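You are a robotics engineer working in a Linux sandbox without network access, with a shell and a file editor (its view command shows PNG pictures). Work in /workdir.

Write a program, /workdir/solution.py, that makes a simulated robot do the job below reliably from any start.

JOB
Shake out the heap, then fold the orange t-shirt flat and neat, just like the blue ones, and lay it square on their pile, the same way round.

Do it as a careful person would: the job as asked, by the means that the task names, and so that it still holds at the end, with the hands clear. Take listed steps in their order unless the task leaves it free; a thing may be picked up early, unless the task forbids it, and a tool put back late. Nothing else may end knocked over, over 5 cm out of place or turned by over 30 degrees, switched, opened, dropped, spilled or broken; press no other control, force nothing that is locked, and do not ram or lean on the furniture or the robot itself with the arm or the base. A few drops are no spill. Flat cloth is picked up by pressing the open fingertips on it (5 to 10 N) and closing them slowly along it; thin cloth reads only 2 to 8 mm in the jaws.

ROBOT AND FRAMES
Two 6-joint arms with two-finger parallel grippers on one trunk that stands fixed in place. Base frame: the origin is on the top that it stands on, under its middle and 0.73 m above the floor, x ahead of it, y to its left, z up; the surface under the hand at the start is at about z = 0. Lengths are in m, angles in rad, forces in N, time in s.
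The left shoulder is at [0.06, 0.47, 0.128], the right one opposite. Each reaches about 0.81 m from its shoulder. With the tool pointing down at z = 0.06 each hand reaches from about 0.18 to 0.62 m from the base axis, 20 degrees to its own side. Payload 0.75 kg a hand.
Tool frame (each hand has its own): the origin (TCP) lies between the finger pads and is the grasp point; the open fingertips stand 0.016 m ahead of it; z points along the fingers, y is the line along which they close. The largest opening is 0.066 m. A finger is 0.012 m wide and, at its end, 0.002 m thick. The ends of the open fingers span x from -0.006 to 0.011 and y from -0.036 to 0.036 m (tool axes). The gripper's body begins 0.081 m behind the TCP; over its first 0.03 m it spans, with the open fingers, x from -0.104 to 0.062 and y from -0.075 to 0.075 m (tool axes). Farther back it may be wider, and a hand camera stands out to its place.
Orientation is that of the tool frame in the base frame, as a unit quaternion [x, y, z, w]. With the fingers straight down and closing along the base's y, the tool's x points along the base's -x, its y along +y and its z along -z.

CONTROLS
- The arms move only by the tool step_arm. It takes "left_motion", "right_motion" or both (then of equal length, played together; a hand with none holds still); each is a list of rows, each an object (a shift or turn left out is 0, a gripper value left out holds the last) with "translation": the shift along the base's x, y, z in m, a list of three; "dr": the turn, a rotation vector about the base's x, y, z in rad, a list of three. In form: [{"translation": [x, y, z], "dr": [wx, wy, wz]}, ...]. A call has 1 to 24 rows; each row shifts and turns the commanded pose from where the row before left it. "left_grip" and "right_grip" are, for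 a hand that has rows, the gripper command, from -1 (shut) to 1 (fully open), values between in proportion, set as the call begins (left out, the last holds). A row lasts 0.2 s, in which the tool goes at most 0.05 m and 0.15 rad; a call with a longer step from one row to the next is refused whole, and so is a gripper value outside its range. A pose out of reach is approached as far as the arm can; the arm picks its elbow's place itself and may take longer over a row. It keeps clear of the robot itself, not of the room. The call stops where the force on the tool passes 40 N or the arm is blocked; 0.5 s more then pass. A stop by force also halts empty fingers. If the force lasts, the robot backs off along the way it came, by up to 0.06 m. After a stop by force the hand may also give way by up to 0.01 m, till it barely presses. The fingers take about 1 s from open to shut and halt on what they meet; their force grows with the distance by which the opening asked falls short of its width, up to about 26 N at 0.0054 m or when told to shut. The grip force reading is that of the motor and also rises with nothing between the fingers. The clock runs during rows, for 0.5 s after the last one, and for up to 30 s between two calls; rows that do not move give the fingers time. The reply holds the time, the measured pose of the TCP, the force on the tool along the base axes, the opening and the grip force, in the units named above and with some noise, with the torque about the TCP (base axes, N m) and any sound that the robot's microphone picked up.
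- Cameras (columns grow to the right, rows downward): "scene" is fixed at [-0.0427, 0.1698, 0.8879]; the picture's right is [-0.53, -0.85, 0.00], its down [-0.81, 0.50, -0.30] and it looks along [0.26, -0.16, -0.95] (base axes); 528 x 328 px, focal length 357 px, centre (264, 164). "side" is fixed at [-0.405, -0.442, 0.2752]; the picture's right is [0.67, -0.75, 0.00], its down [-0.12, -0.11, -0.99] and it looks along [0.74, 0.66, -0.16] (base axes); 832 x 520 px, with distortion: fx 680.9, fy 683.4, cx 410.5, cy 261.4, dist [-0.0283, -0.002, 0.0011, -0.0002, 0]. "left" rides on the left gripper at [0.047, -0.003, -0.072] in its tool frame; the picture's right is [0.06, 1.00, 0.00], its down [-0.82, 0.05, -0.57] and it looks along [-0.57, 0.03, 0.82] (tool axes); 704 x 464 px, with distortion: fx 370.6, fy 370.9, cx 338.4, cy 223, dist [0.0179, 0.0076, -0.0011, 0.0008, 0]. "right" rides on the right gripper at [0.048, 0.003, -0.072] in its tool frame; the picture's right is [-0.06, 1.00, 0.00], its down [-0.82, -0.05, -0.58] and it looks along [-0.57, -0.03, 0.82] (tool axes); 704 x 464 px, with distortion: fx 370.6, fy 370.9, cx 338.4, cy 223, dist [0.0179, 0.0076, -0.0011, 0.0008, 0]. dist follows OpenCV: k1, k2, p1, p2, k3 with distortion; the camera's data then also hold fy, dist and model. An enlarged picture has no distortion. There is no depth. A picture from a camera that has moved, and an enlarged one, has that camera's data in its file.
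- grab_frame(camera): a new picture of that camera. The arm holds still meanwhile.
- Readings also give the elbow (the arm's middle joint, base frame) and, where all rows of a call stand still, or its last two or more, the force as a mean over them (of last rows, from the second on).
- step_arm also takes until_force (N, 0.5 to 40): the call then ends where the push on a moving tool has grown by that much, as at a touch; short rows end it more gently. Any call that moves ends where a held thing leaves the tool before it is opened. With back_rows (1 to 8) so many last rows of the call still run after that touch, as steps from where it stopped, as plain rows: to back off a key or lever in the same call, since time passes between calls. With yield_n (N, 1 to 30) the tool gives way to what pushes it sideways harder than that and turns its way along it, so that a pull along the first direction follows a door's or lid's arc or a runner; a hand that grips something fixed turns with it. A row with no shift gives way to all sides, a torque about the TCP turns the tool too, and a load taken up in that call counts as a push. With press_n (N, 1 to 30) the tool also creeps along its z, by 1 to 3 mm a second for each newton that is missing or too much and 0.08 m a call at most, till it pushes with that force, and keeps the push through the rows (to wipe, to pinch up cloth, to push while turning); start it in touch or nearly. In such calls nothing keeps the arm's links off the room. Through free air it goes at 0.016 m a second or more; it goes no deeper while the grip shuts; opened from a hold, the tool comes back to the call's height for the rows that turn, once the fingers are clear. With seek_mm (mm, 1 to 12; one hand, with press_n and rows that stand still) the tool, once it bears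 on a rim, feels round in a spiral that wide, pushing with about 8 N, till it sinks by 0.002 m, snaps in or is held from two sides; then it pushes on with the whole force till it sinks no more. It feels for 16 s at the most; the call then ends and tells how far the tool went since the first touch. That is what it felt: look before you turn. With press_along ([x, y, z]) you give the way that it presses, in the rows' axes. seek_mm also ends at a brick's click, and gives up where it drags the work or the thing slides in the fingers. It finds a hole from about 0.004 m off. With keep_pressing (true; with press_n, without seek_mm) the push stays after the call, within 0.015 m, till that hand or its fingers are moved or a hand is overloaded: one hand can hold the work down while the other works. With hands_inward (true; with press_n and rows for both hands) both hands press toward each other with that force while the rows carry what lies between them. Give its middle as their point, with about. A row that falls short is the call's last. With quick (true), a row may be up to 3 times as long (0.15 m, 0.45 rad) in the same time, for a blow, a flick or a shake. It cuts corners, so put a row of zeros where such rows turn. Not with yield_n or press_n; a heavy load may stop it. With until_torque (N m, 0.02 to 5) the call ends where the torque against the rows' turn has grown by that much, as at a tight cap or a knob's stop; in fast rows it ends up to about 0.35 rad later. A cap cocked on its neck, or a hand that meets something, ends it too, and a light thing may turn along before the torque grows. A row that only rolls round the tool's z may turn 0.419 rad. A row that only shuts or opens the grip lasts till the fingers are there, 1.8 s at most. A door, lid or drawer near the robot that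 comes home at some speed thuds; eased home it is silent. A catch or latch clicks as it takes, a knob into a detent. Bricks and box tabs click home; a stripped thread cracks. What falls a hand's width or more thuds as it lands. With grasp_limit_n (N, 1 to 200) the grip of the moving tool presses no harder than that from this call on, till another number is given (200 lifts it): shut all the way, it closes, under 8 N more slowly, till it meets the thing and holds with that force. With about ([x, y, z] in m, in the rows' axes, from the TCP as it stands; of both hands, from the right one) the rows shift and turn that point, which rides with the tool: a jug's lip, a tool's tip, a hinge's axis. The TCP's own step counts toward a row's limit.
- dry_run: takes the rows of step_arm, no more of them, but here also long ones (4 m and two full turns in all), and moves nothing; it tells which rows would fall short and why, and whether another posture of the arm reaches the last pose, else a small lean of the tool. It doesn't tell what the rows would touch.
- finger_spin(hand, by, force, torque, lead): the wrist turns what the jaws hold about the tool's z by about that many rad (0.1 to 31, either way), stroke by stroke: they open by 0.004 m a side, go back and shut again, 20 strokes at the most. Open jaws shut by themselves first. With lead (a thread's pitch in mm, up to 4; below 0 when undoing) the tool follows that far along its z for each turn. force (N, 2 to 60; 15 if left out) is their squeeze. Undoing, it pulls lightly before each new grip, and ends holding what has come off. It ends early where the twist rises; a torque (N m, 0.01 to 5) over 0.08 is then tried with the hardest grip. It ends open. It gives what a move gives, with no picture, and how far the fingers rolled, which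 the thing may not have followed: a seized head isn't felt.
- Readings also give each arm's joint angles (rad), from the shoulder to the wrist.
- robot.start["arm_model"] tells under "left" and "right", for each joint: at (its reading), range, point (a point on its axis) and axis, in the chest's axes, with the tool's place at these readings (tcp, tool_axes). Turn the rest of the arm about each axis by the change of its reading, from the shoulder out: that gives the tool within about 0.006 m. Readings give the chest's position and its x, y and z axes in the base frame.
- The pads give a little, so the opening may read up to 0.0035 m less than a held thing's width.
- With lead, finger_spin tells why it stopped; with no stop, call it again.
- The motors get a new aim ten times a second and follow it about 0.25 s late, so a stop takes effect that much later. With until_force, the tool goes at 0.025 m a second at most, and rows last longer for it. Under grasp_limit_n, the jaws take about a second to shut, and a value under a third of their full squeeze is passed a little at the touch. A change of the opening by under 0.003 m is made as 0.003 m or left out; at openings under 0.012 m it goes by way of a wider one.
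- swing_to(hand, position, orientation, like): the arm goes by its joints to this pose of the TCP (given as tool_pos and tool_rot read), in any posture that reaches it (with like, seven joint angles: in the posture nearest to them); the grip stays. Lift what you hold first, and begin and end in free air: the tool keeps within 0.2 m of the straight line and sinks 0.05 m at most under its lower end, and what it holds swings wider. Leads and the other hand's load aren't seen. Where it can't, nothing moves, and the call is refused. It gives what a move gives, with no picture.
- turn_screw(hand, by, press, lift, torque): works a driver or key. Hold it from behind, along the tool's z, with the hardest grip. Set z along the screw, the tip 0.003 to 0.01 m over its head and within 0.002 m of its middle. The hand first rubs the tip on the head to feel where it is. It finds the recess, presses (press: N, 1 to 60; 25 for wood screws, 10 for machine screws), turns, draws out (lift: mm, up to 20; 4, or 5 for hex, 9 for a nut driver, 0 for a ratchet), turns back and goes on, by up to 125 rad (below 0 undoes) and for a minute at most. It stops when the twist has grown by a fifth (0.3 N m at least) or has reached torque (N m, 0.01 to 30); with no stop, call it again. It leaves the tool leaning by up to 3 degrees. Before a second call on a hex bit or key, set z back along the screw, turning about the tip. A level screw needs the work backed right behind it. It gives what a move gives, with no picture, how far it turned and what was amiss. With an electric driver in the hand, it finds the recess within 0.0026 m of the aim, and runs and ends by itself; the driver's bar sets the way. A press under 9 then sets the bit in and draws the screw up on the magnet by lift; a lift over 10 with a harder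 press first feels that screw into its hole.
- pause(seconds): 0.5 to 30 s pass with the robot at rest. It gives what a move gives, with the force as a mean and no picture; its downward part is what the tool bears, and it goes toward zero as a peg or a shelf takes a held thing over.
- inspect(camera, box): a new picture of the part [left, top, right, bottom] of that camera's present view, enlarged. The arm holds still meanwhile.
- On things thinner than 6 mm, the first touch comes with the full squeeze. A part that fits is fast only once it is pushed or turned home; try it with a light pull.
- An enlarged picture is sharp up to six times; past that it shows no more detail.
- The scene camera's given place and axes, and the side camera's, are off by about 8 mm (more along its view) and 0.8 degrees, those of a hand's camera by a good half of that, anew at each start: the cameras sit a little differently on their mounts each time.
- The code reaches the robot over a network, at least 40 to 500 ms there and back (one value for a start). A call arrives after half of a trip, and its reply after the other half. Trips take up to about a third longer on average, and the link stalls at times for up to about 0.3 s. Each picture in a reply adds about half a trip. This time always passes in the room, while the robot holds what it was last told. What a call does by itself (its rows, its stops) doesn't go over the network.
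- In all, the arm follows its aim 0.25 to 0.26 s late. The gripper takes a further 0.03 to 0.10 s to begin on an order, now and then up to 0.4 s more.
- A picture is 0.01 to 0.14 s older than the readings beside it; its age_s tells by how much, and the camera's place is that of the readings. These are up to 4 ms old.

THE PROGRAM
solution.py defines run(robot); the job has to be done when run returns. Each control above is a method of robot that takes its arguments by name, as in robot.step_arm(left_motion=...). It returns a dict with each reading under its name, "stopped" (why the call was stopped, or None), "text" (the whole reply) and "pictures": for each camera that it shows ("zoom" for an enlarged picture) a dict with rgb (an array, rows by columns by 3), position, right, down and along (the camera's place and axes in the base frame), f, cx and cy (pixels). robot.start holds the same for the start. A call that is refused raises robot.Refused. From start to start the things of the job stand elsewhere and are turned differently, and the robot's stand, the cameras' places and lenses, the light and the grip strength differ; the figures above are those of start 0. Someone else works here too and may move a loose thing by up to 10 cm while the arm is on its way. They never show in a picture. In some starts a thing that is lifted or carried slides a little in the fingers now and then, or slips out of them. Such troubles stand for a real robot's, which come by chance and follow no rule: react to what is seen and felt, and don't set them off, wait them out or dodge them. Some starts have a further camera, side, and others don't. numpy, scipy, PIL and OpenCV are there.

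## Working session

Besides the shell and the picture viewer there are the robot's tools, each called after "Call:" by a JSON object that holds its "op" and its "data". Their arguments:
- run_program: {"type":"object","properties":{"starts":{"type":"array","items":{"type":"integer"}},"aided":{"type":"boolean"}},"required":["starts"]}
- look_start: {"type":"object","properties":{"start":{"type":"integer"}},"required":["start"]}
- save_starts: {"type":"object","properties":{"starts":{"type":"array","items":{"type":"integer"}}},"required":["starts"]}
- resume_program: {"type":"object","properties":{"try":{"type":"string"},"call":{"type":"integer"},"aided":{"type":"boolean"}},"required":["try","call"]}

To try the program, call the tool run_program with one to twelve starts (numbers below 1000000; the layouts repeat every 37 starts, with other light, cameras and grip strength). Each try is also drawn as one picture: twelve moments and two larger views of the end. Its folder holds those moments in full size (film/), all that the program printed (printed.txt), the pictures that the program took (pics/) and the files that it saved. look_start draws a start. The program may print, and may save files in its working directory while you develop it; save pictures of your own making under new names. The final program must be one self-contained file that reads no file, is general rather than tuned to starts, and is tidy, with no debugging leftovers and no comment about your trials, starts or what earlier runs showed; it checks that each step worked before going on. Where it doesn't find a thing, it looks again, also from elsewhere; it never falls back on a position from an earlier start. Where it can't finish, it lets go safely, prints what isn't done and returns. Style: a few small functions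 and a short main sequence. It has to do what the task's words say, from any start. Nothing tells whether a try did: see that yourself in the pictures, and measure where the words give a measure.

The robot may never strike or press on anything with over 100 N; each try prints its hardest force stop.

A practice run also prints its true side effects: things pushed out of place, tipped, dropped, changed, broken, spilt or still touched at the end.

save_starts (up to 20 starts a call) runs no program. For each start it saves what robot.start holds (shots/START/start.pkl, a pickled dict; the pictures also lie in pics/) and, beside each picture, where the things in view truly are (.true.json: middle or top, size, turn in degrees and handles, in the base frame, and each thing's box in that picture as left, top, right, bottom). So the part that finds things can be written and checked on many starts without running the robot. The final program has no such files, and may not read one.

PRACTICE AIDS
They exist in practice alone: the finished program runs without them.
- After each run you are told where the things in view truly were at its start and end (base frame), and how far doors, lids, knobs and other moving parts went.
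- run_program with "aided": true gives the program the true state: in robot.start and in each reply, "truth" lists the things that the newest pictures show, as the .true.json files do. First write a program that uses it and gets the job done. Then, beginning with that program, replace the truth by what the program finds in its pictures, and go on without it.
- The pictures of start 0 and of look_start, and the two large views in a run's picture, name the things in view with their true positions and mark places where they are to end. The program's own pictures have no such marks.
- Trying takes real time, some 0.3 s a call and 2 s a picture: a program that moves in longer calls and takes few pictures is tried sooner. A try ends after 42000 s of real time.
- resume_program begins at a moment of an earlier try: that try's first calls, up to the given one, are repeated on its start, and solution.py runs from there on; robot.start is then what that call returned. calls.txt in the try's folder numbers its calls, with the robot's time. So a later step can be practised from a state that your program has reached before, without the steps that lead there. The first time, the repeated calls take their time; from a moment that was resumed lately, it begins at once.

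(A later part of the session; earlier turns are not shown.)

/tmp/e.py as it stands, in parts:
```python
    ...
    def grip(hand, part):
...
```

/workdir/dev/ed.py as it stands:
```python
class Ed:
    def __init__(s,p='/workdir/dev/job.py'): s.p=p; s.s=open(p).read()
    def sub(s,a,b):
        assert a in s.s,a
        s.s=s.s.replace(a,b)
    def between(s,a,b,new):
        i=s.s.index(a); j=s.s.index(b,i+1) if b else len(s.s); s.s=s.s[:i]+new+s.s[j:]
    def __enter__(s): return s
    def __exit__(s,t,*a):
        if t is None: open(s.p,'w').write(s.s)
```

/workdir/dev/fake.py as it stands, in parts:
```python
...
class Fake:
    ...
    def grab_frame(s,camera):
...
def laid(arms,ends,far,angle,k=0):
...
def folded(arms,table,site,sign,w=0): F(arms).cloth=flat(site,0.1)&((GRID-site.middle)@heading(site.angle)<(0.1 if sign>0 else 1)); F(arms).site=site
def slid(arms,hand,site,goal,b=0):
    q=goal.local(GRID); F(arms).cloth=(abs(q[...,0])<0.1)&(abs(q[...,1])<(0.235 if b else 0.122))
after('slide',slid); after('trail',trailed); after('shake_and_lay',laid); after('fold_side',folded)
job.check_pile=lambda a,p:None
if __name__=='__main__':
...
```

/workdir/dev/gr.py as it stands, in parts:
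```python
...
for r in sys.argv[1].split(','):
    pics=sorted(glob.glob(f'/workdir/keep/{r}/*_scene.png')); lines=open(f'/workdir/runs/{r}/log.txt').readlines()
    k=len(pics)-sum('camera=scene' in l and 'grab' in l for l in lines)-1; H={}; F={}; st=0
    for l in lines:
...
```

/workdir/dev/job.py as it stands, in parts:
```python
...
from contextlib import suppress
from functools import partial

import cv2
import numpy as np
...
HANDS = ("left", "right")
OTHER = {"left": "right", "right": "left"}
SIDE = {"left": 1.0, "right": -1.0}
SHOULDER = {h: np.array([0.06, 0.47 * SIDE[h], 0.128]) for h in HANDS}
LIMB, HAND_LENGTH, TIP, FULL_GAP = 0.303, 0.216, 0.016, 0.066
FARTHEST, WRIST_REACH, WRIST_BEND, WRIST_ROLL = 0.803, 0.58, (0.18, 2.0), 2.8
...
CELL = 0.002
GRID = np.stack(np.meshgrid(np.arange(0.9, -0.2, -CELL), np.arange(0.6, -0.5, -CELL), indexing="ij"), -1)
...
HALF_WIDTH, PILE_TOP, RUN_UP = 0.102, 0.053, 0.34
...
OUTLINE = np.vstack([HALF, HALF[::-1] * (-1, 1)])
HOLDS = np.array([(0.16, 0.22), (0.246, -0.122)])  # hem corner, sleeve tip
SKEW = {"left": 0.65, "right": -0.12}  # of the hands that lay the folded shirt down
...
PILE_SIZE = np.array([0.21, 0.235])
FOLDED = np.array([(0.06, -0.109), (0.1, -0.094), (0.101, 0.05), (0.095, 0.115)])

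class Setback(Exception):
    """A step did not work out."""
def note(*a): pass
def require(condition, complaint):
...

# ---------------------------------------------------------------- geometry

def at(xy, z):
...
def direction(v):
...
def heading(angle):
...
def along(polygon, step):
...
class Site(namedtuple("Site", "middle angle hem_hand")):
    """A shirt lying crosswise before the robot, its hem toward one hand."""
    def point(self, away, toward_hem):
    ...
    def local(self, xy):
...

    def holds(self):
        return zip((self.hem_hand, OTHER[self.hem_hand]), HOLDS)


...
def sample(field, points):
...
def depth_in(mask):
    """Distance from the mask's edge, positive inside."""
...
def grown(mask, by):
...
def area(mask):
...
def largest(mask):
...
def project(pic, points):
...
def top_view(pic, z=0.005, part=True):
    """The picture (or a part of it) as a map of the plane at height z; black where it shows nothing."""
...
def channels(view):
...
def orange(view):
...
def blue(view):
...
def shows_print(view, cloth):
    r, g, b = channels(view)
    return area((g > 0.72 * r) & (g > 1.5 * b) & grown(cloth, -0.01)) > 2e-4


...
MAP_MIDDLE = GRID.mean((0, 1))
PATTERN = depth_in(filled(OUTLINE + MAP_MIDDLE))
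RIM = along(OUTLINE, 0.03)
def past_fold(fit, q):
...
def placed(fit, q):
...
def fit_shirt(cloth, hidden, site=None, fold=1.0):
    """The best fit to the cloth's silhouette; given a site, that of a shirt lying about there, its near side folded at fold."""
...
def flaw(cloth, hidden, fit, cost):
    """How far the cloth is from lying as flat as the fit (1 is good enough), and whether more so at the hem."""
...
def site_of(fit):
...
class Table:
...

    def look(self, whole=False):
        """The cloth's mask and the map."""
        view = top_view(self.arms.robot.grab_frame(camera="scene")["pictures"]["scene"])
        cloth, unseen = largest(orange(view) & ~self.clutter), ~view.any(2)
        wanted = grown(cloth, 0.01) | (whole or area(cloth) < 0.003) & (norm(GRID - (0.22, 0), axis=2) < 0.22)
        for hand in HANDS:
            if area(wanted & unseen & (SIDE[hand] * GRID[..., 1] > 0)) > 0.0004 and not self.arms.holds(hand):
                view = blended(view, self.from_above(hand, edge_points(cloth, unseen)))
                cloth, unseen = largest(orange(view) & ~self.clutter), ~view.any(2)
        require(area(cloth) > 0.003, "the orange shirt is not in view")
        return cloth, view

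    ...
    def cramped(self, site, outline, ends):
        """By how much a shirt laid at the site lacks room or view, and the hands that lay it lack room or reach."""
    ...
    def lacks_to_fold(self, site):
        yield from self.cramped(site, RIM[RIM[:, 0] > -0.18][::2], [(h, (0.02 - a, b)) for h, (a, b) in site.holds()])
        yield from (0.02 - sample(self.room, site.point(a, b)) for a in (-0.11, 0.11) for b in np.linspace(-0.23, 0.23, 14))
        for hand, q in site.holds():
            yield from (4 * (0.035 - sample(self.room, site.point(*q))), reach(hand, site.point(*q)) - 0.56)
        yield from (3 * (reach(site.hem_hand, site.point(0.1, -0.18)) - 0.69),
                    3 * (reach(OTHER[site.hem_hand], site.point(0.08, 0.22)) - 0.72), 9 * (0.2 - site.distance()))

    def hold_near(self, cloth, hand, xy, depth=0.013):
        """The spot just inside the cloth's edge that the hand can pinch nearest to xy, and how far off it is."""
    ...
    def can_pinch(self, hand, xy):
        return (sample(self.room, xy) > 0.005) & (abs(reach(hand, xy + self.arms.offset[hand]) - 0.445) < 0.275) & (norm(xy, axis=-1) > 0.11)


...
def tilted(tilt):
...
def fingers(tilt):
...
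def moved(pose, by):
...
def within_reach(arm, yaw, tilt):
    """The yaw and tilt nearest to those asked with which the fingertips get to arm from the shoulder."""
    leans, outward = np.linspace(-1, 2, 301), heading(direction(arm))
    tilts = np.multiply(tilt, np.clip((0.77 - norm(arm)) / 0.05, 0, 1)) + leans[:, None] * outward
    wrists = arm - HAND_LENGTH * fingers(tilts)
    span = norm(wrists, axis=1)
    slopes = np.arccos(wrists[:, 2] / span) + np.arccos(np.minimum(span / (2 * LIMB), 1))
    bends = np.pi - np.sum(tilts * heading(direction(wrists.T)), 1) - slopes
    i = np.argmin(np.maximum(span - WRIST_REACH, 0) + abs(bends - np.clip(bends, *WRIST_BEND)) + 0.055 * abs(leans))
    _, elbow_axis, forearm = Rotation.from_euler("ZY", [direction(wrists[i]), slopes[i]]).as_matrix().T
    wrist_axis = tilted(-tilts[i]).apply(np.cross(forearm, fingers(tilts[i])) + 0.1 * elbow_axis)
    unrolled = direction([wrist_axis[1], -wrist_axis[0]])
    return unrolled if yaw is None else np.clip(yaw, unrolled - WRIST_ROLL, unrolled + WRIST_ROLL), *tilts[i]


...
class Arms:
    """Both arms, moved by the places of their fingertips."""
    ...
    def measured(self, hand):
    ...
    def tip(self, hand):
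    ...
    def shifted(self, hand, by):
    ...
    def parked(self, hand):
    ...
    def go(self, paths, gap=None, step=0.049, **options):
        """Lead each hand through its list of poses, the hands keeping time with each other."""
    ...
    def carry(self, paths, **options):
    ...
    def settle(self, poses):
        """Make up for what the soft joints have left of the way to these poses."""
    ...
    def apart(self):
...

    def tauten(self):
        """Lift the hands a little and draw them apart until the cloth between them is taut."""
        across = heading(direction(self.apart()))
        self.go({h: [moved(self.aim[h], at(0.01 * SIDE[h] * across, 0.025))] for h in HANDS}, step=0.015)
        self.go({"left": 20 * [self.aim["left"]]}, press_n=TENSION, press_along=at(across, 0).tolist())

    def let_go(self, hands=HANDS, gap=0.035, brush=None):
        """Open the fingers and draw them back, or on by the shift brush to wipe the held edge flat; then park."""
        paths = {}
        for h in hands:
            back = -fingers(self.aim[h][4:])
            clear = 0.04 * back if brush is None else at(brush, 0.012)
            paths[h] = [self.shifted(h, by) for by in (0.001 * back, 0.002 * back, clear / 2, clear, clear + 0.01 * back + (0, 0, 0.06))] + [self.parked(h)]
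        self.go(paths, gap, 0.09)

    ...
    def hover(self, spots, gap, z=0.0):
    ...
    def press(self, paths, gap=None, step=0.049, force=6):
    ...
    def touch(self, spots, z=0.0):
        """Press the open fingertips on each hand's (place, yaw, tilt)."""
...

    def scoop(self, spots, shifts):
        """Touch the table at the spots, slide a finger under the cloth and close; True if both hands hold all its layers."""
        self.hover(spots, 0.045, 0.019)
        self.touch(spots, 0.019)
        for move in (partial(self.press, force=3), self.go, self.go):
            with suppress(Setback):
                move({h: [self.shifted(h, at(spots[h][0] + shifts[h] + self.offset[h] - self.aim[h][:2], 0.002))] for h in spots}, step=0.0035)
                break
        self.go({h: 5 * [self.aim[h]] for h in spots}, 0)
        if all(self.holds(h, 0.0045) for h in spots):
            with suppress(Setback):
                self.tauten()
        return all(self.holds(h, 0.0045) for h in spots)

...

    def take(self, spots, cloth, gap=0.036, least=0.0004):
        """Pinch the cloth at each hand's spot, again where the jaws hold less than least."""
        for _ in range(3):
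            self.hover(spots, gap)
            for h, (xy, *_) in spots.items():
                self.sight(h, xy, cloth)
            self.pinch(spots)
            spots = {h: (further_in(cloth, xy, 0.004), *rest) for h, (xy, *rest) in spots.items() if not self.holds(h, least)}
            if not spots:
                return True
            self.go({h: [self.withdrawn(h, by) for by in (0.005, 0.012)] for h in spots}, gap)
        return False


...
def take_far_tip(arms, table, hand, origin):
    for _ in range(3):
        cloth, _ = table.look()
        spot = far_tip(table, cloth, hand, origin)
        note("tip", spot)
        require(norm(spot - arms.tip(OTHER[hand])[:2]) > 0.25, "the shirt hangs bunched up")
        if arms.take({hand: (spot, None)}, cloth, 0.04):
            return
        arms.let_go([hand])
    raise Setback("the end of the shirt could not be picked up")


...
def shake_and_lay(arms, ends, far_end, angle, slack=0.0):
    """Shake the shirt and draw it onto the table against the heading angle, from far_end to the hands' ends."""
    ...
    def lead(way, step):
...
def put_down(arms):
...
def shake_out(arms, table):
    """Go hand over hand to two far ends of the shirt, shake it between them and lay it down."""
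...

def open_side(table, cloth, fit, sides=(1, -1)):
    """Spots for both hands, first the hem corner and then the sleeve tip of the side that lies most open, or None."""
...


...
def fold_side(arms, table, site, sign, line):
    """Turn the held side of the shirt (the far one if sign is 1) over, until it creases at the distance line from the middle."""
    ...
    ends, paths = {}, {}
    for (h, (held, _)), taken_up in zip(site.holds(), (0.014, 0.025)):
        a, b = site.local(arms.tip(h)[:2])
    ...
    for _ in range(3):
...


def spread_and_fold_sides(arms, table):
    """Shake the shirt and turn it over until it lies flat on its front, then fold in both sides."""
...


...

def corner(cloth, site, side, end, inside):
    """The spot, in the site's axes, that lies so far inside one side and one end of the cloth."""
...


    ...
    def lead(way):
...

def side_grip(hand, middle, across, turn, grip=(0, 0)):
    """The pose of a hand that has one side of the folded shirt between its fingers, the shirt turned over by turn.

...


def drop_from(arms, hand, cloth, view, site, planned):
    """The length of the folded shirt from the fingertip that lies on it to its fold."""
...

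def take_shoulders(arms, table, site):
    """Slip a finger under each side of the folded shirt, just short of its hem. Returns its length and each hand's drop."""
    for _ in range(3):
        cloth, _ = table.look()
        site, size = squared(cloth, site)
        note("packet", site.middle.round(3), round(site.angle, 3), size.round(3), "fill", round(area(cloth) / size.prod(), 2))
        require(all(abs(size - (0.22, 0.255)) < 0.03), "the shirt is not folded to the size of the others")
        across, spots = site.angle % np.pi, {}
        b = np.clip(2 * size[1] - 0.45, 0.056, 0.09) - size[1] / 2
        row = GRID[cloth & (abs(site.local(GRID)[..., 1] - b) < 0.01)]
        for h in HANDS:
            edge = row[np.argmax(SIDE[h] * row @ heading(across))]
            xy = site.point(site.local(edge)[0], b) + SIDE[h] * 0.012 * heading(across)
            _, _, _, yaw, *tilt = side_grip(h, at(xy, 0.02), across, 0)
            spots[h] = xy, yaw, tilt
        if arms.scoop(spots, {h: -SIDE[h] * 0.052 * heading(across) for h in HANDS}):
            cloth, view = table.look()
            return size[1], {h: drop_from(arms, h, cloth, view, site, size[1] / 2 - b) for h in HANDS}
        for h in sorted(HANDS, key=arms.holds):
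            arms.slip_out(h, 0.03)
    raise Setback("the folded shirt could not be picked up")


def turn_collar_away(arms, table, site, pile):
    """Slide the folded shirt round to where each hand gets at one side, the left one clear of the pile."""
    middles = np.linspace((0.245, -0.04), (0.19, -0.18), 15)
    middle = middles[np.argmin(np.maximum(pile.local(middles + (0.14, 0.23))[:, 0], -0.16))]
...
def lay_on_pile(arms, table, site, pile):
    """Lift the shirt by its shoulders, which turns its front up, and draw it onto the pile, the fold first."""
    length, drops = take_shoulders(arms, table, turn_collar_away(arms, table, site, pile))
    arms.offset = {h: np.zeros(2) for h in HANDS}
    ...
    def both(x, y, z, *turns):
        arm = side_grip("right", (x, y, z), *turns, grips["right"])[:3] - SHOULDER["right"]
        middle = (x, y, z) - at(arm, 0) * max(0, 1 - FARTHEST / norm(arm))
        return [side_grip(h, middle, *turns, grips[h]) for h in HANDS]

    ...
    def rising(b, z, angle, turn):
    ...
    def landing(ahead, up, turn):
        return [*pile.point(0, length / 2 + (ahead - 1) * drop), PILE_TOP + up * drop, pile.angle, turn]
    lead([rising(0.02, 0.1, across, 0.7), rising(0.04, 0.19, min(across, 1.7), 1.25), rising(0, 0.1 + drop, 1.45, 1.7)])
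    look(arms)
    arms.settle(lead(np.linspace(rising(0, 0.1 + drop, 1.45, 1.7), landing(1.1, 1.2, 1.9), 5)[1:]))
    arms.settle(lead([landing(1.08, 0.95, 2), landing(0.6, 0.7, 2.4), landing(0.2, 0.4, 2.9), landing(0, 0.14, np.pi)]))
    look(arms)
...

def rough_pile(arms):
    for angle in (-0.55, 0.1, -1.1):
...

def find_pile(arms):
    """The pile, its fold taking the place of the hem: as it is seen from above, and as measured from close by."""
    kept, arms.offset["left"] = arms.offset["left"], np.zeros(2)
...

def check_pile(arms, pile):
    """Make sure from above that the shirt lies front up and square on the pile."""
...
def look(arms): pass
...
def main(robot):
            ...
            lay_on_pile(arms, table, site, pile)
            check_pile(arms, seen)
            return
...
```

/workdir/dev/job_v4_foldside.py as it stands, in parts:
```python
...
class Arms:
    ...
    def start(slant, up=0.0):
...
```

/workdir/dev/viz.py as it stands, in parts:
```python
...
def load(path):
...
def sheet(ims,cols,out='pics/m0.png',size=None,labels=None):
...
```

```bash
cd /workdir; cat > /tmp/e1.py <<'E'
from ed import Ed
with Ed() as e:
    e.sub("from functools import partial\n","from functools import partial\nfrom itertools import product\n")
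    e.between('HOLDS = np.array(','FOLDED =','''BY_SLEEVE = np.array([(0.16, 0.22), (0.246, -0.122)])  # holds on a hem corner and that side's sleeve
BY_SHOULDER = np.array([(0.16, 0.22), (0.165, -0.175)])
SKEW = {"left": 0.65, "right": -0.12}  # of the hands that lay the folded shirt down
STEEP, LEVEL = 0.57, 0.17  # their fingers' dip on the table and above it
TENSION = 5
''')
    e.between('    def holds(self):\n        return zip','# ------','''    def hands(self):
        return self.hem_hand, OTHER[self.hem_hand]


''')
    e.sub("return area((g > 0.72 * r) & (g > 1.5 * b) & grown(cloth, -0.01)) > 2e-4",
          "return area((g > 0.72 * r) & (g > 1.2 * np.median(g[cloth])) & (r > 1.1 * b) & grown(cloth, -0.01)) > 2e-4")
    e.sub("RIM[RIM[:, 0] > -0.18][::2], [(h, (0.02 - a, b)) for h, (a, b) in site.holds()])",
          "RIM[RIM[:, 0] > -0.18][::2], zip(site.hands(), (0.02, 0) + BY_SLEEVE * (-1, 1)))\n        yield from self.cramped(site, [], [(OTHER[site.hem_hand], (0.02, 0) + BY_SHOULDER[1] * (-1, 1))])")
    e.sub("for hand, q in site.holds():","for hand, q in zip(site.hands(), BY_SLEEVE):")
    e.sub("(sample(self.room, xy) > 0.005)","(sample(self.room, xy) > 0.022)")
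    e.sub("    tilts = np.multiply(tilt, np.clip((0.77 - norm(arm)) / 0.05, 0, 1)) + leans[:, None] * outward\n",
          "    sideways = tilt - np.dot(tilt, outward) * outward\n    tilts = tilt - np.clip((norm(arm) - 0.72) / 0.05, 0, 1) * sideways + leans[:, None] * outward\n")
    e.between("    def tauten(self):","    def let_go(",'''    def tauten(self):
        """Draw the hands apart until the cloth between them is taut."""
        across = heading(direction(self.apart()))
        self.go({h: [moved(self.aim[h], 0.01 * SIDE[h] * across)] for h in HANDS})
        self.go({"left": 20 * [self.aim["left"]]}, press_n=TENSION, press_along=at(across, 0).tolist())

    def shut(self):
        self.go({h: 5 * [self.aim[h]] for h in HANDS}, 0)

''')
    e.between("    def scoop(self","    def take(",'''    def slip_under(self, spots, shifts):
        """Touch the table at the spots and slide each hand's lower finger under the cloth."""
        self.hover(spots, 0.045, 0.019)
        self.touch(spots, 0.019)
        for move in (partial(self.press, force=3), self.go, self.go):
            with suppress(Setback):
                rest = {h: spots[h][0] + shifts[h] + self.offset[h] - self.aim[h][:2] for h in spots}
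                return move({h: [self.shifted(h, at(rest[h], 0.002))] for h in spots}, step=0.0035)

    def slip_out(self, hand, z):
        """Open the hand at the height z and draw its lower finger out from under the cloth; then park."""
        self.go({hand: 2 * [self.shifted(hand, (0, 0, z - self.aim[hand][2]))]})
        out = -heading(direction(self.aim[hand][4:]))
        way = (0, 0.001), (0, 0.002), (0, 0.003), (0.055, 0.025)
        self.go({hand: [self.shifted(hand, at(by * out, up)) for by, up in way]}, 0.036, 0.02)
        self.let_go([hand], 0.036)

''')
    e.sub('''require(norm(spot - arms.tip(OTHER[hand])[:2]) > 0.25,''','''require(not arms.holds(OTHER[hand]) or norm(spot - arms.tip(OTHER[hand])[:2]) > 0.25,''')
    e.between("def open_side(","# ------",'''def open_side(table, cloth, fit, holds, hands):
    """How badly these holds on the flat shirt lie for the hands (1 is too bad), and the hands' spots."""
    d, normal = past_fold(fit, holds)
    doubled = np.sum(abs(d[:, 0]) * (sample(PATTERN, holds - 2 * d * normal + MAP_MIDDLE) > -0.01))
    buried = sum(abs(sample(depth_in(cloth), placed(fit, RIM[norm(RIM - q, axis=1) < 0.06]))).mean() for q in holds)
    spots, misses = zip(*(table.hold_near(cloth, h, p) for h, p in zip(hands, placed(fit, holds))))
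    trouble = 5 * (doubled + buried + sum(misses)) + 1.5 * max(0, max(map(reach, hands, spots)) - 0.55)
    return trouble + (norm(spots[0] - spots[1]) < 0.26), {h: (p, direction(q - p)) for h, p, q in zip(hands, spots, spots[::-1])}


def take_side(arms, table, site):
    """Pinch one side of the shirt; of one laid at a site, the far side. Returns the hem's hand and the holds, or None.

    Held by the shoulder it is laid flattest; by the sleeve, it is ready to be folded once it lies on its front."""
    for _ in range(3):
        cloth, view = table.look()
        if area(cloth) < 0.07:
            return None
        hidden = table.hidden(cloth, view) | (site.local(GRID)[..., 0] < -0.08 if site else False)
        (fit, cost), front_up, choices = fit_shirt(cloth, hidden, site), shows_print(view, cloth), []
        note("fit", fit.round(3).tolist(), round(cost, 2), "area", round(area(cloth), 3), "flaw", round(flaw(cloth, hidden, fit, cost)[0], 2), front_up)
        for side, hands, holds in product([SIDE[site_of(fit).hem_hand]] if site else (1, -1), (HANDS, HANDS[::-1]), (BY_SLEEVE, BY_SHOULDER)):
            trouble, spots = open_side(table, cloth, fit, holds * (side, 1), hands)
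            lands_on_front = front_up == (side == SIDE[hands[0]])
            if trouble < 1:
                note("side", side, hands[0], holds is BY_SLEEVE, lands_on_front, round(trouble, 2))
                choices.append((trouble + 0.3 * (lands_on_front != (holds is BY_SLEEVE)), spots, hands[0], holds))
        if cost > (1.9 if site else 1.25) or not choices:
            return None
        _, spots, hem_hand, holds = min(choices, key=lambda choice: choice[0])
        if arms.take(spots, cloth):
            return hem_hand, holds
        arms.let_go()
    return None


def lay_sideways(arms, site, holds, slant):
    """Shake the shirt, held by one side, and lay it at the site; by slant, the hem's hand is held higher."""
    ends = np.array([site.point(0.02 - a, b) for a, b in holds])
    full = norm(ends[0] - ends[1])
    span = min(full - 0.008, norm(arms.apart()) + (0.02 if holds is BY_SLEEVE else 0.05))
    note("hold", holds is BY_SLEEVE, round(norm(arms.apart()), 3))
    ends = ends.mean(0) + span / full * (ends - ends.mean(0))
    shake_and_lay(arms, dict(zip(site.hands(), ends)), site.point(0.265, -0.128), site.angle - slant * SIDE[site.hem_hand], 0.015)


def lay_to_fold(arms, table, site, tolerance):
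    """Lay the shirt, held by hem and sleeve, at the site. Returns where it lies, and whether flat on its front."""
    for slant in (0.15, 0.25):
        lay_sideways(arms, site, BY_SLEEVE, slant)
        cloth, view = table.look()
        hidden = table.hidden(cloth, view) | (site.local(GRID)[..., 0] < -0.1)
        fit, cost = fit_shirt(cloth, hidden, site)
        laid, (rumpled, at_hem) = site_of(fit), flaw(cloth, hidden, fit, cost)
        astray = max(norm(laid.local(arms.tip(h)[:2]) - (0.02 - a, b)) for h, (a, b) in zip(laid.hands(), BY_SLEEVE))
        note("laid", fit.round(3).tolist(), round(cost, 2), "s", slant, "flaw", round(rumpled, 2), "astray", round(astray, 3), "print", shows_print(view, cloth), "apart", round(norm(arms.apart()), 3))
        foldable = astray < 0.075 and norm(arms.apart()) > 0.35 - 0.03 * tolerance and not shows_print(view, cloth)
        if not foldable or rumpled < tolerance or at_hem:  # more slant only helps the shoulders
            break
    return laid, foldable and rumpled < tolerance


''')
    e.sub("for (h, (held, _)), taken_up in zip(site.holds(), (0.014, 0.025)):","for h, held, taken_up in zip(site.hands(), BY_SLEEVE[:, 0], (0.014, 0.025)):")
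    e.between("def spread_and_fold_sides(","def corner(",'''def fold_far_side(arms, table, site, tolerance):
    """Fold in the second side, unless the shirt shows itself rumpled. Returns where it then lies, or None."""
    for _ in range(3):
        cloth, view = table.look()
        hidden = table.hidden(cloth, view)
        fit, cost = fit_shirt(cloth, hidden, site, HALF_WIDTH)
        site, excess = site_of(fit), fit[4] - HALF_WIDTH
        trouble, spots = open_side(table, cloth, fit, BY_SLEEVE * (SIDE[site.hem_hand], 1), site.hands())
        note("fit", fit.round(3).tolist(), round(cost, 2), "area", round(area(cloth), 3), "flaw", round(flaw(cloth, hidden, fit, cost)[0], 2), "far", round(trouble, 2))
        if trouble > 1 or max(flaw(cloth, hidden, fit, cost)[0] / 1.3, abs(excess) / 0.015) > tolerance:
            return None
        if arms.take(spots, cloth):
            fold_side(arms, table, site, 1, HALF_WIDTH - 0.6 * excess)
            return site
        arms.let_go()
    return None


def spread_and_fold_sides(arms, table):
    """Shake the shirt and turn it over until it lies flat on its front, then fold in both sides."""
    site, turns = None, 0
    for tolerance in np.linspace(1, 1.7, 18):
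        taken = turns < 6 and take_side(arms, table, site)
        if not taken:
            site, turns = None, 0
            shake_out(arms, table)
            continue
        site, turns = table.sites[taken[0]], turns + 1
        if taken[1] is BY_SHOULDER:
            lay_sideways(arms, site, BY_SHOULDER, 0.03)
            put_down(arms)
            continue
        site, flat = lay_to_fold(arms, table, site, tolerance)
        if not flat:
            put_down(arms)
            continue
        fold_side(arms, table, site, -1, HALF_WIDTH)
        strip = fold_far_side(arms, table, site, tolerance)
        if strip:
            return strip
    raise Setback("the shirt would not lie flat")


def slide(arms, hand, site, goal, b=0.0, z=0.0):
    """Press the open fingers on the shirt's middle line, b from the site's middle, and slide it to the goal."""
    turn, xy = goal.angle - site.angle, site.point(0, b)
    spots = {hand: (xy, direction(xy - SHOULDER[hand][:2]) - turn / 2)}
    arms.hover(spots, FULL_GAP, z)
    arms.touch(spots, z + 0.004)
    height, yaw = arms.aim[hand][2:4]
    arms.press({hand: [arms.pose(hand, goal.point(0, b), height, yaw + turn)]}, step=0.02)
    arms.let_go([hand], FULL_GAP)


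def squared(cloth, site):
    """The site, turned little from the given one, of the rectangle round the cloth, and that rectangle's size."""
    points = GRID[cloth]
    site = min((site._replace(angle=site.angle + turn) for turn in np.arange(-0.78, 0.79, 0.01)),
               key=lambda s: np.ptp(np.percentile(s.local(points[::3]), (1, 99), axis=0), axis=0).prod())
    low, high = np.percentile(site.local(points), (0, 100), axis=0)
    return site._replace(middle=site.point(*(low + high) / 2)), high - low + CELL


''')
    e.between("def side_grip(","def drop_from(",'''def side_grip(hand, middle, across, turn, dip, grip=(0, 0)):
    """The pose of a hand that has one side of the folded shirt between its fingers, the shirt turned over by turn.

    The fingertips are at grip (outward, toward the fold) from middle."""
    inward, to_fold = at(-SIDE[hand] * heading(across), 0), at(np.cos(turn) * heading(across + np.pi / 2), -np.sin(turn))
    tip, (c, s) = middle - grip[0] * inward + grip[1] * to_fold, heading(SKEW[hand])
    ahead = c * inward + s * to_fold
    tilt = np.array(within_reach(tip - SHOULDER[hand], None, (np.arccos(-ahead[2]) - dip) * heading(direction(ahead)))[1:])
    yaw = direction(tilted(-tilt).apply(SIDE[hand] * (c * to_fold - s * inward)))
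    return np.array([*tip, np.unwrap([across + SIDE[hand] * (np.pi / 2 - turn), yaw])[1], *tilt])


def clamp_sides(arms, across, level_first):
    """Lift the sides on the lower fingers and close on them; True if both hands hold all layers.

    Level jaws do not shift the layers against each other, but steep ones on the table cannot lose them."""
    low = {h: arms.measured(h)[:2] for h in HANDS}
    if not level_first:
        arms.shut()
    arms.go({h: [side_grip(h, at(low[h], 0.036), across, 0, STEEP),
                 side_grip(h, at(low[h] + 0.015 * heading(across + np.pi / 2), 0.087), across, 0, LEVEL)] for h in HANDS}, step=0.012)
    look(arms)
    arms.shut()
    if all(arms.holds(h, 0.0045) for h in HANDS):
        with suppress(Setback):
            arms.tauten()
        look(arms)
        arms.go({h: [side_grip(h, at(arms.aim[h], 0.035), across, 0, STEEP)] for h in HANDS})
    return all(arms.holds(h, 0.0045) for h in HANDS)


''')
    e.between("def take_shoulders(","def turn_collar_away(",'''def take_shoulders(arms, table, site):
    """Slip a finger under each side of the folded shirt, just short of its hem. Returns each hand's drop."""
    for attempt in range(3):
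        cloth, _ = table.look()
        site, size = squared(cloth, site)
        note("packet", site.middle.round(3), round(site.angle, 3), size.round(3), "fill", round(area(cloth) / size.prod(), 2))
        require(all(abs(size - (0.218, 0.255)) < 0.03), "the shirt is not folded to the size of the others")
        across, spots = site.angle % np.pi, {}
        b = np.clip(2 * size[1] - 0.45, 0.06, 0.09) - size[1] / 2
        row = GRID[cloth & (abs(site.local(GRID)[..., 1] - b) < 0.01)]
        for h in HANDS:
            edge = row[np.argmax(SIDE[h] * row @ heading(across))]
            xy = site.point(site.local(edge)[0], b) + SIDE[h] * 0.012 * heading(across)
            _, _, _, yaw, *tilt = side_grip(h, at(xy, 0.02), across, 0, STEEP)
            spots[h] = xy, yaw, tilt
        arms.slip_under(spots, {h: -SIDE[h] * 0.058 * heading(across) for h in HANDS})
        if clamp_sides(arms, across, attempt == 0):
            cloth, view = table.look()
            return {h: drop_from(arms, h, cloth, view, site, size[1] / 2 - b) for h in HANDS}
        arms.go({h: [side_grip(h, at(arms.aim[h], 0.04), across, 0, STEEP)] for h in HANDS})
        for h in sorted(HANDS, key=arms.holds):
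            arms.slip_out(h, 0.04)
    raise Setback("the folded shirt could not be picked up")


''')
    e.sub("length, drops = take_shoulders(","drops = take_shoulders(")
    e.sub('''side_grip("right", (x, y, z), *turns, grips["right"])''','''side_grip("right", (x, y, z), *turns, LEVEL, grips["right"])''')
    e.sub("side_grip(h, middle, *turns, grips[h])","side_grip(h, middle, *turns, LEVEL, grips[h])")
    e.sub("length / 2 + (ahead - 1) * drop","0.12 + (ahead - 1) * drop")
    e.sub("lead([rising(0.02, 0.1, across, 0.7),","lead([rising(0.01, 0.13, across, 0.6),")
    e.sub("rising(0.04, 0.19, min","rising(0.03, 0.2, min")
    e.between("    arms.settle(lead([landing(1.08","def find_pile(",'''    arms.settle(lead([landing(1.08, 0.95, 2), landing(0.6, 0.7, 2.4), landing(0.2, 0.45, 2.9), landing(0, 0.22, np.pi)]))
    look(arms)
    arms.slip_out("right", PILE_TOP + 0.06)
    *middle, angle, turn = landing(0, 0.22, np.pi)
    end = side_grip("left", middle, angle, turn, LEVEL, grips["left"])
    if norm(end[:2] - arms.tip("left")[:2]) > 0.01:  # the right hand did not reach all the way
        arms.carry({"left": [moved(end, (0, 0, 0.01))]}, step=0.01)
        arms.settle({"left": end})
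    look(arms)
    arms.slip_out("left", PILE_TOP + 0.056)


def survey(arms, xy, z):
    """The left hand's view from above xy, as a map of the plane at height z."""
    outward = direction(xy - SHOULDER["left"][:2])
    pose = arms.pose("left", xy - arms.offset["left"] + SURVEY[0] * heading(outward), SURVEY[1], outward + WRIST_ROLL, SURVEY[2] * heading(outward))
    arms.go({"left": 2 * [pose]}, FULL_GAP, 0.1)
    return top_view(arms.robot.grab_frame(camera="left")["pictures"]["left"], z)


SURVEY = 0.015, 0.36, 0.75


def bulk(patch, like):
    """The site and size of a folded shirt, leaving aside what sticks out."""
    site, _ = squared(patch, like)
    low, high = np.percentile(site.local(GRID[patch]), (4, 96), axis=0)
    return site._replace(middle=site.point(*(low + high) / 2)), (high - low) / 0.92


def pile_from_above(arms):
    """The site of the top blue shirt in the left hand's view, the fold taking the place of the hem."""
    for angle in (-0.5, 0.1, -1.1):
        xy = SHOULDER["left"][:2] + 0.53 * heading(angle)
        for _ in range(4):
            view = survey(arms, xy, PILE_TOP - 0.005)
            top = largest(blue(view))
            if area(top) < 0.008:
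                break
            seen, size = bulk(top, Site(xy, 0.0, "right"))
            note("blue", seen.middle.round(3), size.round(3))
            if norm(seen.middle - xy) < 0.015 and 0.03 < area(top) < 0.07:
                seams = ndimage.gaussian_gradient_magnitude(np.log(channels(view)[2] + 1), 1.5)
                ways = [seen._replace(angle=seen.angle + turn * np.pi / 2) for turn in (-1, 0, 1, 2)]
                note("collar", [round(100 * seams[norm(GRID - way.point(0, -0.055), axis=2) < 0.03].mean(), 2) for way in ways])
                return max(ways, key=lambda way: seams[norm(GRID - way.point(0, -0.055), axis=2) < 0.03].mean())
            xy = seen.middle
    raise Setback("the blue pile was not found")


''')
    e.sub('''    """The pile, its fold taking the place of the hem: as it is seen from above, and as measured from close by."""''','''    """The pile's site as it is seen from above, and as measured from close by."""''')
    e.sub("rough_pile(arms)","pile_from_above(arms)")
    e.between("def check_pile(","def look(",'''def square_up(arms, seen, pile):
    """Slide the shirt square onto the pile, and make sure from above that it lies neatly."""
    for slides_left in (2, 1, 0):
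        view = survey(arms, seen.middle, PILE_TOP + 0.015)
        arms.go({"left": [arms.parked("left")]}, step=0.1)
        cloth = largest(orange(view))
        require(area(cloth) > 0.03, "the shirt does not cover the pile")
        site, size = bulk(cloth, seen)
        shift, turn = site.middle - seen.middle, site.angle - seen.angle
        sticks_out = np.max(abs(site.local(GRID[cloth])) - size / 2)
        note("result", seen.local(site.middle).round(3), round(turn, 3), size.round(3), "out", round(sticks_out, 3), "fill", round(area(cloth) / size.prod(), 2), "blue", round(area(largest(blue(view))), 4), shows_print(view, cloth))
        look(arms)
        if not slides_left or norm(shift) + 0.12 * abs(turn) < SQUARE:
            break
        slide(arms, "left", Site(pile.middle + shift, pile.angle + turn, "right"), pile, z=PILE_TOP + 0.006)


SQUARE = 0.012


''')
    e.sub("check_pile(arms, seen)","square_up(arms, seen, pile)")
E
PYTHONPATH=dev python3 /tmp/e1.py
cat > /tmp/sv.py <<'E'
import sys,json; sys.path.insert(0,'/workdir/dev')
from fake import *
P=json.load(open('/workdir/dev/piles.json')); FS={}
for n in range(0,37,2):
    f=Fake.__new__(Fake); f.start=pickle.load(open(f'/workdir/shots/{n}/start.pkl','rb')); FS[n]=f
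rim=along(np.array([(-.12,-.13),(.12,-.13),(.12,.13),(-.12,.13)]),0.01)
for S in [(0.02,0.33,0.68),(0.015,0.36,0.75),(0.04,0.36,0.75),(0.0,0.39,0.8),(0.02,0.39,0.8),(0.02,0.36,0.9),(0.0,0.42,0.9),(-0.02,0.42,0.9),(-0.02,0.45,0.9)]:
    out=[]
    for n,f in FS.items():
        x,y,a=P[str(n)]; pile=Site(np.array([x,y]),a,'right'); arms=Arms(f); o=direction(pile.middle-SHOULDER['left'][:2])
        q=arms.pose('left',pile.middle+S[0]*heading(o),S[1],o+2.8,S[2]*heading(o)); r=tilted(q[4:])*R.from_rotvec([0,0,q[3]])*R.from_quat([0,1,0,0])
        p=dict(f.start['pictures']['left']); d=r*R.from_quat(f.start['left_tool_rot']).inv(); p['position']=q[:3]-TIP*fingers(q[4:])+d.apply(p['position']-f.start['left_tool_pos'])
        for k in('right','down','along'): p[k]=d.apply(p[k])
        m=ndimage.binary_opening(p['rgb'].max(2)<0.45*np.percentile(p['rgb'].max(2),70),iterations=2); l,_=ndimage.label(m); m=np.isin(l,[k for k in set(l[-60:,:40].ravel())|set(l[-60:,-40:].ravel())|set(l[200:,3])|set(l[200:,-4]) if k]); m=np.pad(m,1,constant_values=True)
        uv=np.clip(project(p,np.array([at(pile.point(*c),0.07) for c in rim])).astype(int)+1,0,np.array(m.shape[::-1])-1); out.append(m[uv[:,1],uv[:,0]].mean())
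    print(S,round(norm(q[4:]),2),np.round(np.mean(out),3),(100*np.array(out)).round().astype(int))
E
python3 /tmp/sv.py
```

```text
(0.02, 0.33, 0.68) 0.68 0.172 [20 17 20 12 16 12 17 15 20 15 15 14 20 21 15 25 16 18 13]
(0.015, 0.36, 0.75) 0.75 0.182 [22 17 22 12 18 14 18 20 21 16 17 14 22 24 16 17 17 19 14]
(0.04, 0.36, 0.75) 0.83 0.287 [24 32 24 28 29 42 26 23 24 18 41 23 25 27 29 19 35 44 32]
(0.0, 0.39, 0.8) 0.8 0.188 [21 28 23 12 18 14 19 18 22 16 16 15 23 24 16 17 19 19 13]
(0.02, 0.39, 0.8) 0.85 0.258 [22 28 25 19 27 36 25 20 24 18 37 21 28 28 25 20 28 38 21]
(0.02, 0.36, 0.9) 0.9 0.386 [38 41 30 35 41 42 41 32 36 39 44 38 42 36 40 37 41 44 36]
(0.0, 0.42, 0.9) 0.9 0.262 [23 29 31 17 26 30 24 14 33 25 32 17 34 33 24 28 28 31 20]
(-0.02, 0.42, 0.9) 0.9 0.238 [21 27 26 16 25 28 24 16 26 22 24 18 31 30 23 18 28 30 19]
(-0.02, 0.45, 0.9) 0.93 0.239 [16 26 28 15 24 28 22 12 30 22 31 16 31 31 22 24 27 30 18]
```

```bash
cd /workdir; cat > /tmp/sv.py <<'E'
import sys,json; sys.path.insert(0,'/workdir/dev')
from fake import *
P=json.load(open('/workdir/dev/piles.json')); FS={}
for n in (0,10,11,26):
    f=Fake.__new__(Fake); f.start=pickle.load(open(f'/workdir/shots/{n}/start.pkl','rb')); FS[n]=f
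rim=np.array([(-.108,-.122),(.108,-.122),(.108,.122),(-.108,.122)]); ims=[];L=[]
for S in [(0.02,0.33,0.68),(-0.03,0.38,0.68),(-0.06,0.42,0.7)]:
    for n,f in FS.items():
        x,y,a=P[str(n)]; pile=Site(np.array([x,y]),a,'right'); arms=Arms(f); o=direction(pile.middle-SHOULDER['left'][:2])
        q=arms.pose('left',pile.middle+S[0]*heading(o),S[1],o+2.8,S[2]*heading(o)); r=tilted(q[4:])*R.from_rotvec([0,0,q[3]])*R.from_quat([0,1,0,0])
        p=dict(f.start['pictures']['left']); d=r*R.from_quat(f.start['left_tool_rot']).inv(); p['position']=q[:3]-TIP*fingers(q[4:])+d.apply(p['position']-f.start['left_tool_pos'])
        for k in('right','down','along'): p[k]=d.apply(p[k])
        im=p['rgb'][:,:,::-1].copy(); cv2.polylines(im,[project(p,np.array([at(pile.point(*c),0.07) for c in rim])).astype(np.int32)],True,(0,255,0),2); ims.append(im); L.append(f'{n} {S} {norm(q[4:]):.2f} f{p["f"]:.0f}')
viz.sheet(ims,4,'/workdir/pics/m0.png',size=(352,232),labels=L)
E
python3 /tmp/sv.py
```

```text
(no output)
```

View /workdir/pics/m0.png

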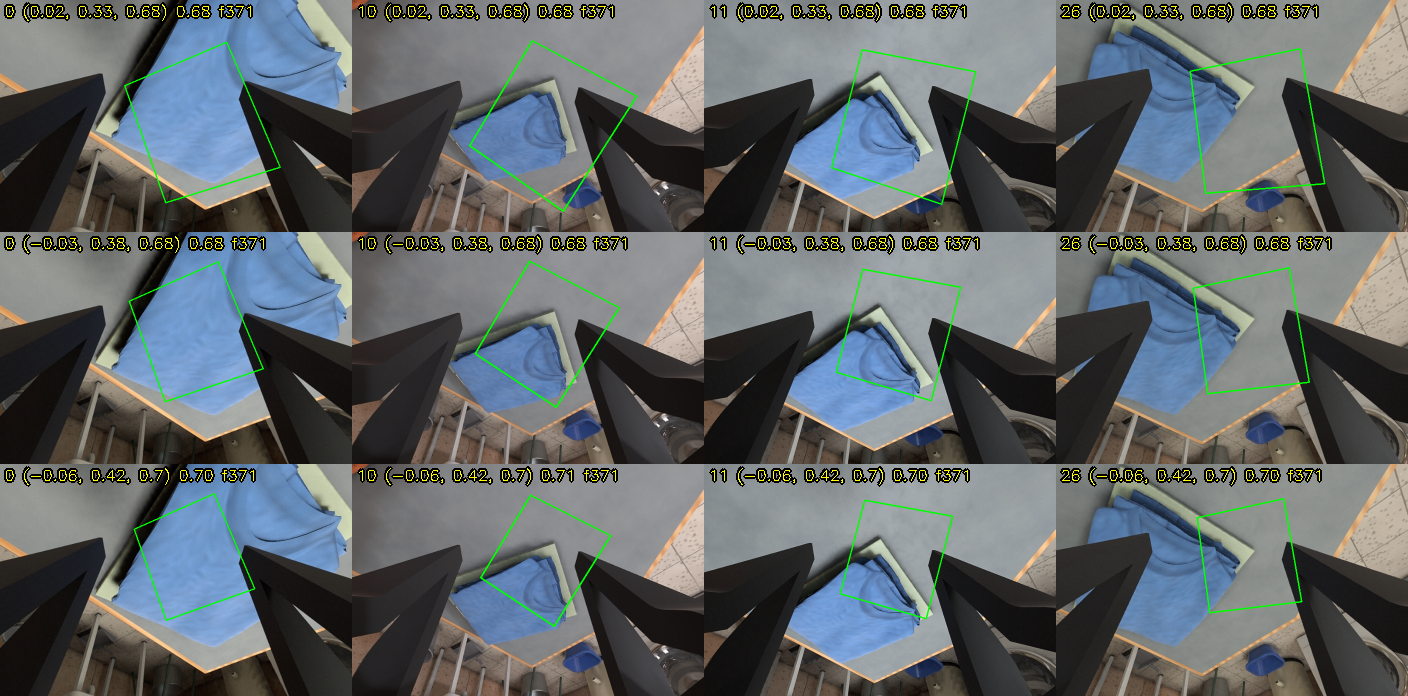

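```bash
cd /workdir; sed -i 's/pile.middle+S\[0\]\*heading(o),S\[1\],o+2.8,S\[2\]\*heading(o)/pile.middle+S[0]*heading(o-0.34),S[1],o+2.8,S[2]*heading(o-0.34)/; s/for S in .*/for S in [(-0.02,0.38,0.68),(-0.04,0.41,0.72),(-0.07,0.44,0.78)]:/' /tmp/sv.py; python3 /tmp/sv.py
```

```text
(no output)
```

View /workdir/pics/m0.png

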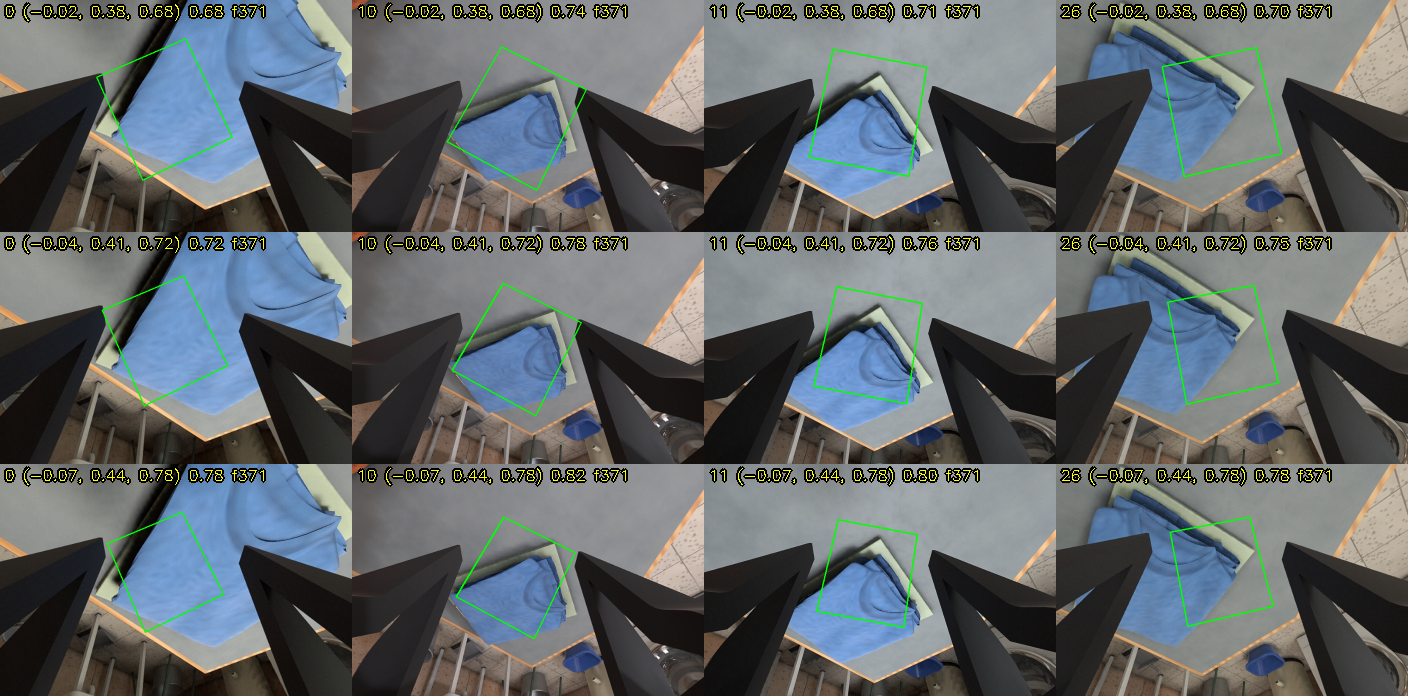

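```bash
cd /workdir; cat > /tmp/e2.py <<'E'
from ed import Ed
with Ed() as e:
    e.between('    outward = direction(xy - SHOULDER["left"][:2])\n    pose = arms','    arms.go({"left": 2 * [pose]}','''    yaw = direction(xy - SHOULDER["left"][:2]) + WRIST_ROLL  # rolled over and leaning out, its camera looks straight down
    pose = arms.pose("left", xy - arms.offset["left"] + 0.04 * heading(yaw), 0.42, yaw, -0.76 * heading(yaw))
''')
    e.sub("SURVEY = 0.015, 0.36, 0.75\n\n\n","")
with Ed('/workdir/dev/fake.py') as e:
    e.sub("job.check_pile=lambda a,p:None","job.square_up=lambda a,s,p:(survey(a,s.middle,0.07),a.go({'left':[a.parked('left')]},step=0.1),job.slide(a,'left',p._replace(angle=p.angle+0.1),p,z=0.06))")
    e.sub("def slid(arms,hand,site,goal,b=0):","def slid(arms,hand,site,goal,b=0,z=0):")
E
PYTHONPATH=dev python3 /tmp/e2.py; (python3 dev/fake.py 22l 0r; grep -E '^(blue|collar|pile|side|hold|laid|packet|strip)' /tmp/fake.log | head -30) & python3 dev/landcheck.py 0 9 10 11 26 30; wait
```

```text
22l t 4756.9 cpu 125 ['site left [ 0.212  0.023 -0.   ] 0.0', 'site left [ 0.206 -0.004  0.191] 0.8', 'SETBACK the shirt would not lie flat', 'SETBACK the shirt would not lie flat', 'SETBACK the shirt would not lie flat', 'SETBACK the shirt would not lie flat', 'SETBACK the shirt would not lie flat', 'SETBACK the shirt would not lie flat', 'SETBACK the shirt would not lie flat', 'SETBACK the shirt would not lie flat', 'SETBACK the shirt would not lie flat', 'SETBACK the shirt would not lie flat', 'SETBACK the shirt would not lie flat', 'SETBACK the shirt would not lie flat'] 0 []
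0r t 223.7 cpu 4 ['site right [ 0.206 -0.006 -0.342] 12.2'] 35 [(173.3, 'l', [0.46, 1.12, -1.74, 0.46], [0.25, -0.07, 0.1]), (175.2, 'l', [0.46, 1.12, -1.74, 0.46], [0.25, -0.07, 0.1]), (176.9, 'l', [0.45, 1.13, -1.74, 0.45], [0.25, -0.06, 0.1]), (177.8, 'l', [0.45, 1.13, -1.74, 0.45], [0.25, -0.06, 0.1])]
side -1 left True True 0.69
side -1 left False True 0.57
side -1 right True False 0.44
side -1 right False False 0.21
hold False 0.384
side -1.0 left True True 0.67
side -1.0 right True False 0.13
side -1.0 right False False 0.51
hold True 0.353
laid [0.205, -0.006, 2.801, 0.113, 1.017] 0.02 s 0.15 flaw 0.07 astray 0.004 print False apart 0.345
strip [0.199 0.143] 0.0 [0.2   0.472] fill 1.0
blue [0.534 0.183] [0.229 0.195]
blue [0.535 0.181] [0.228 0.195]
collar [np.float32(0.59), np.float32(0.66), np.float32(1.67), np.float32(0.52)]
pile [0.518 0.169] 61.0 seen [0.535 0.181] 1.051
packet [ 0.19  -0.142] -1.392 [0.209 0.252] fill 0.93Traceback (most recent call last):
  File "/workdir/dev/landcheck.py", line 14, in <module>
    job.Arms.go=go2; log=[]; job.note=lambda *a:log.append(a); lay_on_pile(arms,table,site,pile); job.Arms.go=go
                                                               ~~~~~~~~~~~^^^^^^^^^^^^^^^^^^^^^^
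  File "/workdir/dev/job.py", line 986, in lay_on_pile
    lead([rising(0.01, 0.13, across, 0.6), rising(0.03, 0.2, min(across, 1.7), 1.25), rising(0, 0.1 + drop, 1.45, 1.7)])
    ~~~~^^^^^^^^^^^^^^^^^^^^^^^^^^^^^^^^^^^^^^^^^^^^^^^^^^^^^^^^^^^^^^^^^^^^^^^^^^^^^^^^^^^^^^^^^^^^^^^^^^^^^^^^^^^^^^^^
  File "/workdir/dev/job.py", line 976, in lead
    arms.carry({h: path[rest:] for h, path in paths.items()}, step=0.04)
    ~~~~~~~~~~^^^^^^^^^^^^^^^^^^^^^^^^^^^^^^^^^^^^^^^^^^^^^^^^^^^^^^^^^^
  File "/workdir/dev/job.py", line 466, in carry
    self.go(paths, **options)
    ~~~~~~~^^^^^^^^^^^^^^^^^^
  File "/workdir/dev/landcheck.py", line 12, in go2
    for u,v in zip([s.aim[h]]+p[:-1],p): T[h]+=list(np.linspace(u,v,6)[1:])
                   ~~~~~~~~~~^~~~~~~
TypeError: can only concatenate list (not "tuple") to list
```

```bash
cd /workdir; cat > /tmp/pr.py <<'E'
import sys,json; sys.path.insert(0,'/workdir/dev')
from job import *
import viz,glob
res=[]
for r in sorted(glob.glob('/workdir/keep/04[123]*')):
    si=sorted(glob.glob(r+'/*_scene.png')); i=0; k=0
    for l in open(r.replace('keep','runs')+'/log.txt'):
        if 'camera=scene' in l: i+=1
        if l.startswith('laid') and '/' not in l and i<len(si) and k<4:
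            k+=1; v=top_view(viz.load(si[i])); c=largest(orange(v)&(GRID[...,0]>-0.03)); R,g,b=channels(v); inn=grown(c,-0.01)
            res.append((r[-11:],i,area((g>0.72*R)&(g>1.5*b)&inn)*1e4,area((g > 0.72 * R) & (g > 1.2 * np.median(g[c])) & (R > 1.1 * b) & inn)*1e4))
a=np.array([x[2:] for x in res]); print(np.sort(a[a[:,0]>2,1]).round(1)); print(np.sort(a[a[:,0]<=2,1]).round(1)); print([x for x in res if (x[2]>2)!=(x[3]>2)])
for n in (11,3,43,59):
    v=top_view(viz.load(sorted(glob.glob(f'/workdir/keep/043_start{n}/*_left.png'))[-1]),0.07); print(shows_print(v,largest(orange(v))))
E
python3 /tmp/pr.py
```

```text
[ 9.3 14.6 16.2 17.7 18.2 18.3 18.4 20.6 20.9 21.1 21.6 22.1 22.2 22.2 22.4 22.5 22.5 23.  23.  23.6 23.8 23.8 24.1 24.3 24.3 24.7 24.7 24.8 24.8 24.8 24.9
 25.  25.9 27.7 31.4 31.4 32.6]
[0.  0.  0.  0.  0.  0.  0.  0.  0.  0.  0.  0.  0.  0.  0.  0.  0.  0.  0.  0.  0.  0.  0.  0.  0.  0.  0.  0.  0.  0.  0.  0.  0.  0.  0.  0.  0.  0.  0.
 0.  0.  0.  0.  0.  0.  0.  0.  0.  0.  0.  0.  0.  0.  0.  0.  0.  0.3 0.3 0.4 0.5 0.5 0.6 0.8 1.1 1.5]
[]
False
True
True
True
```

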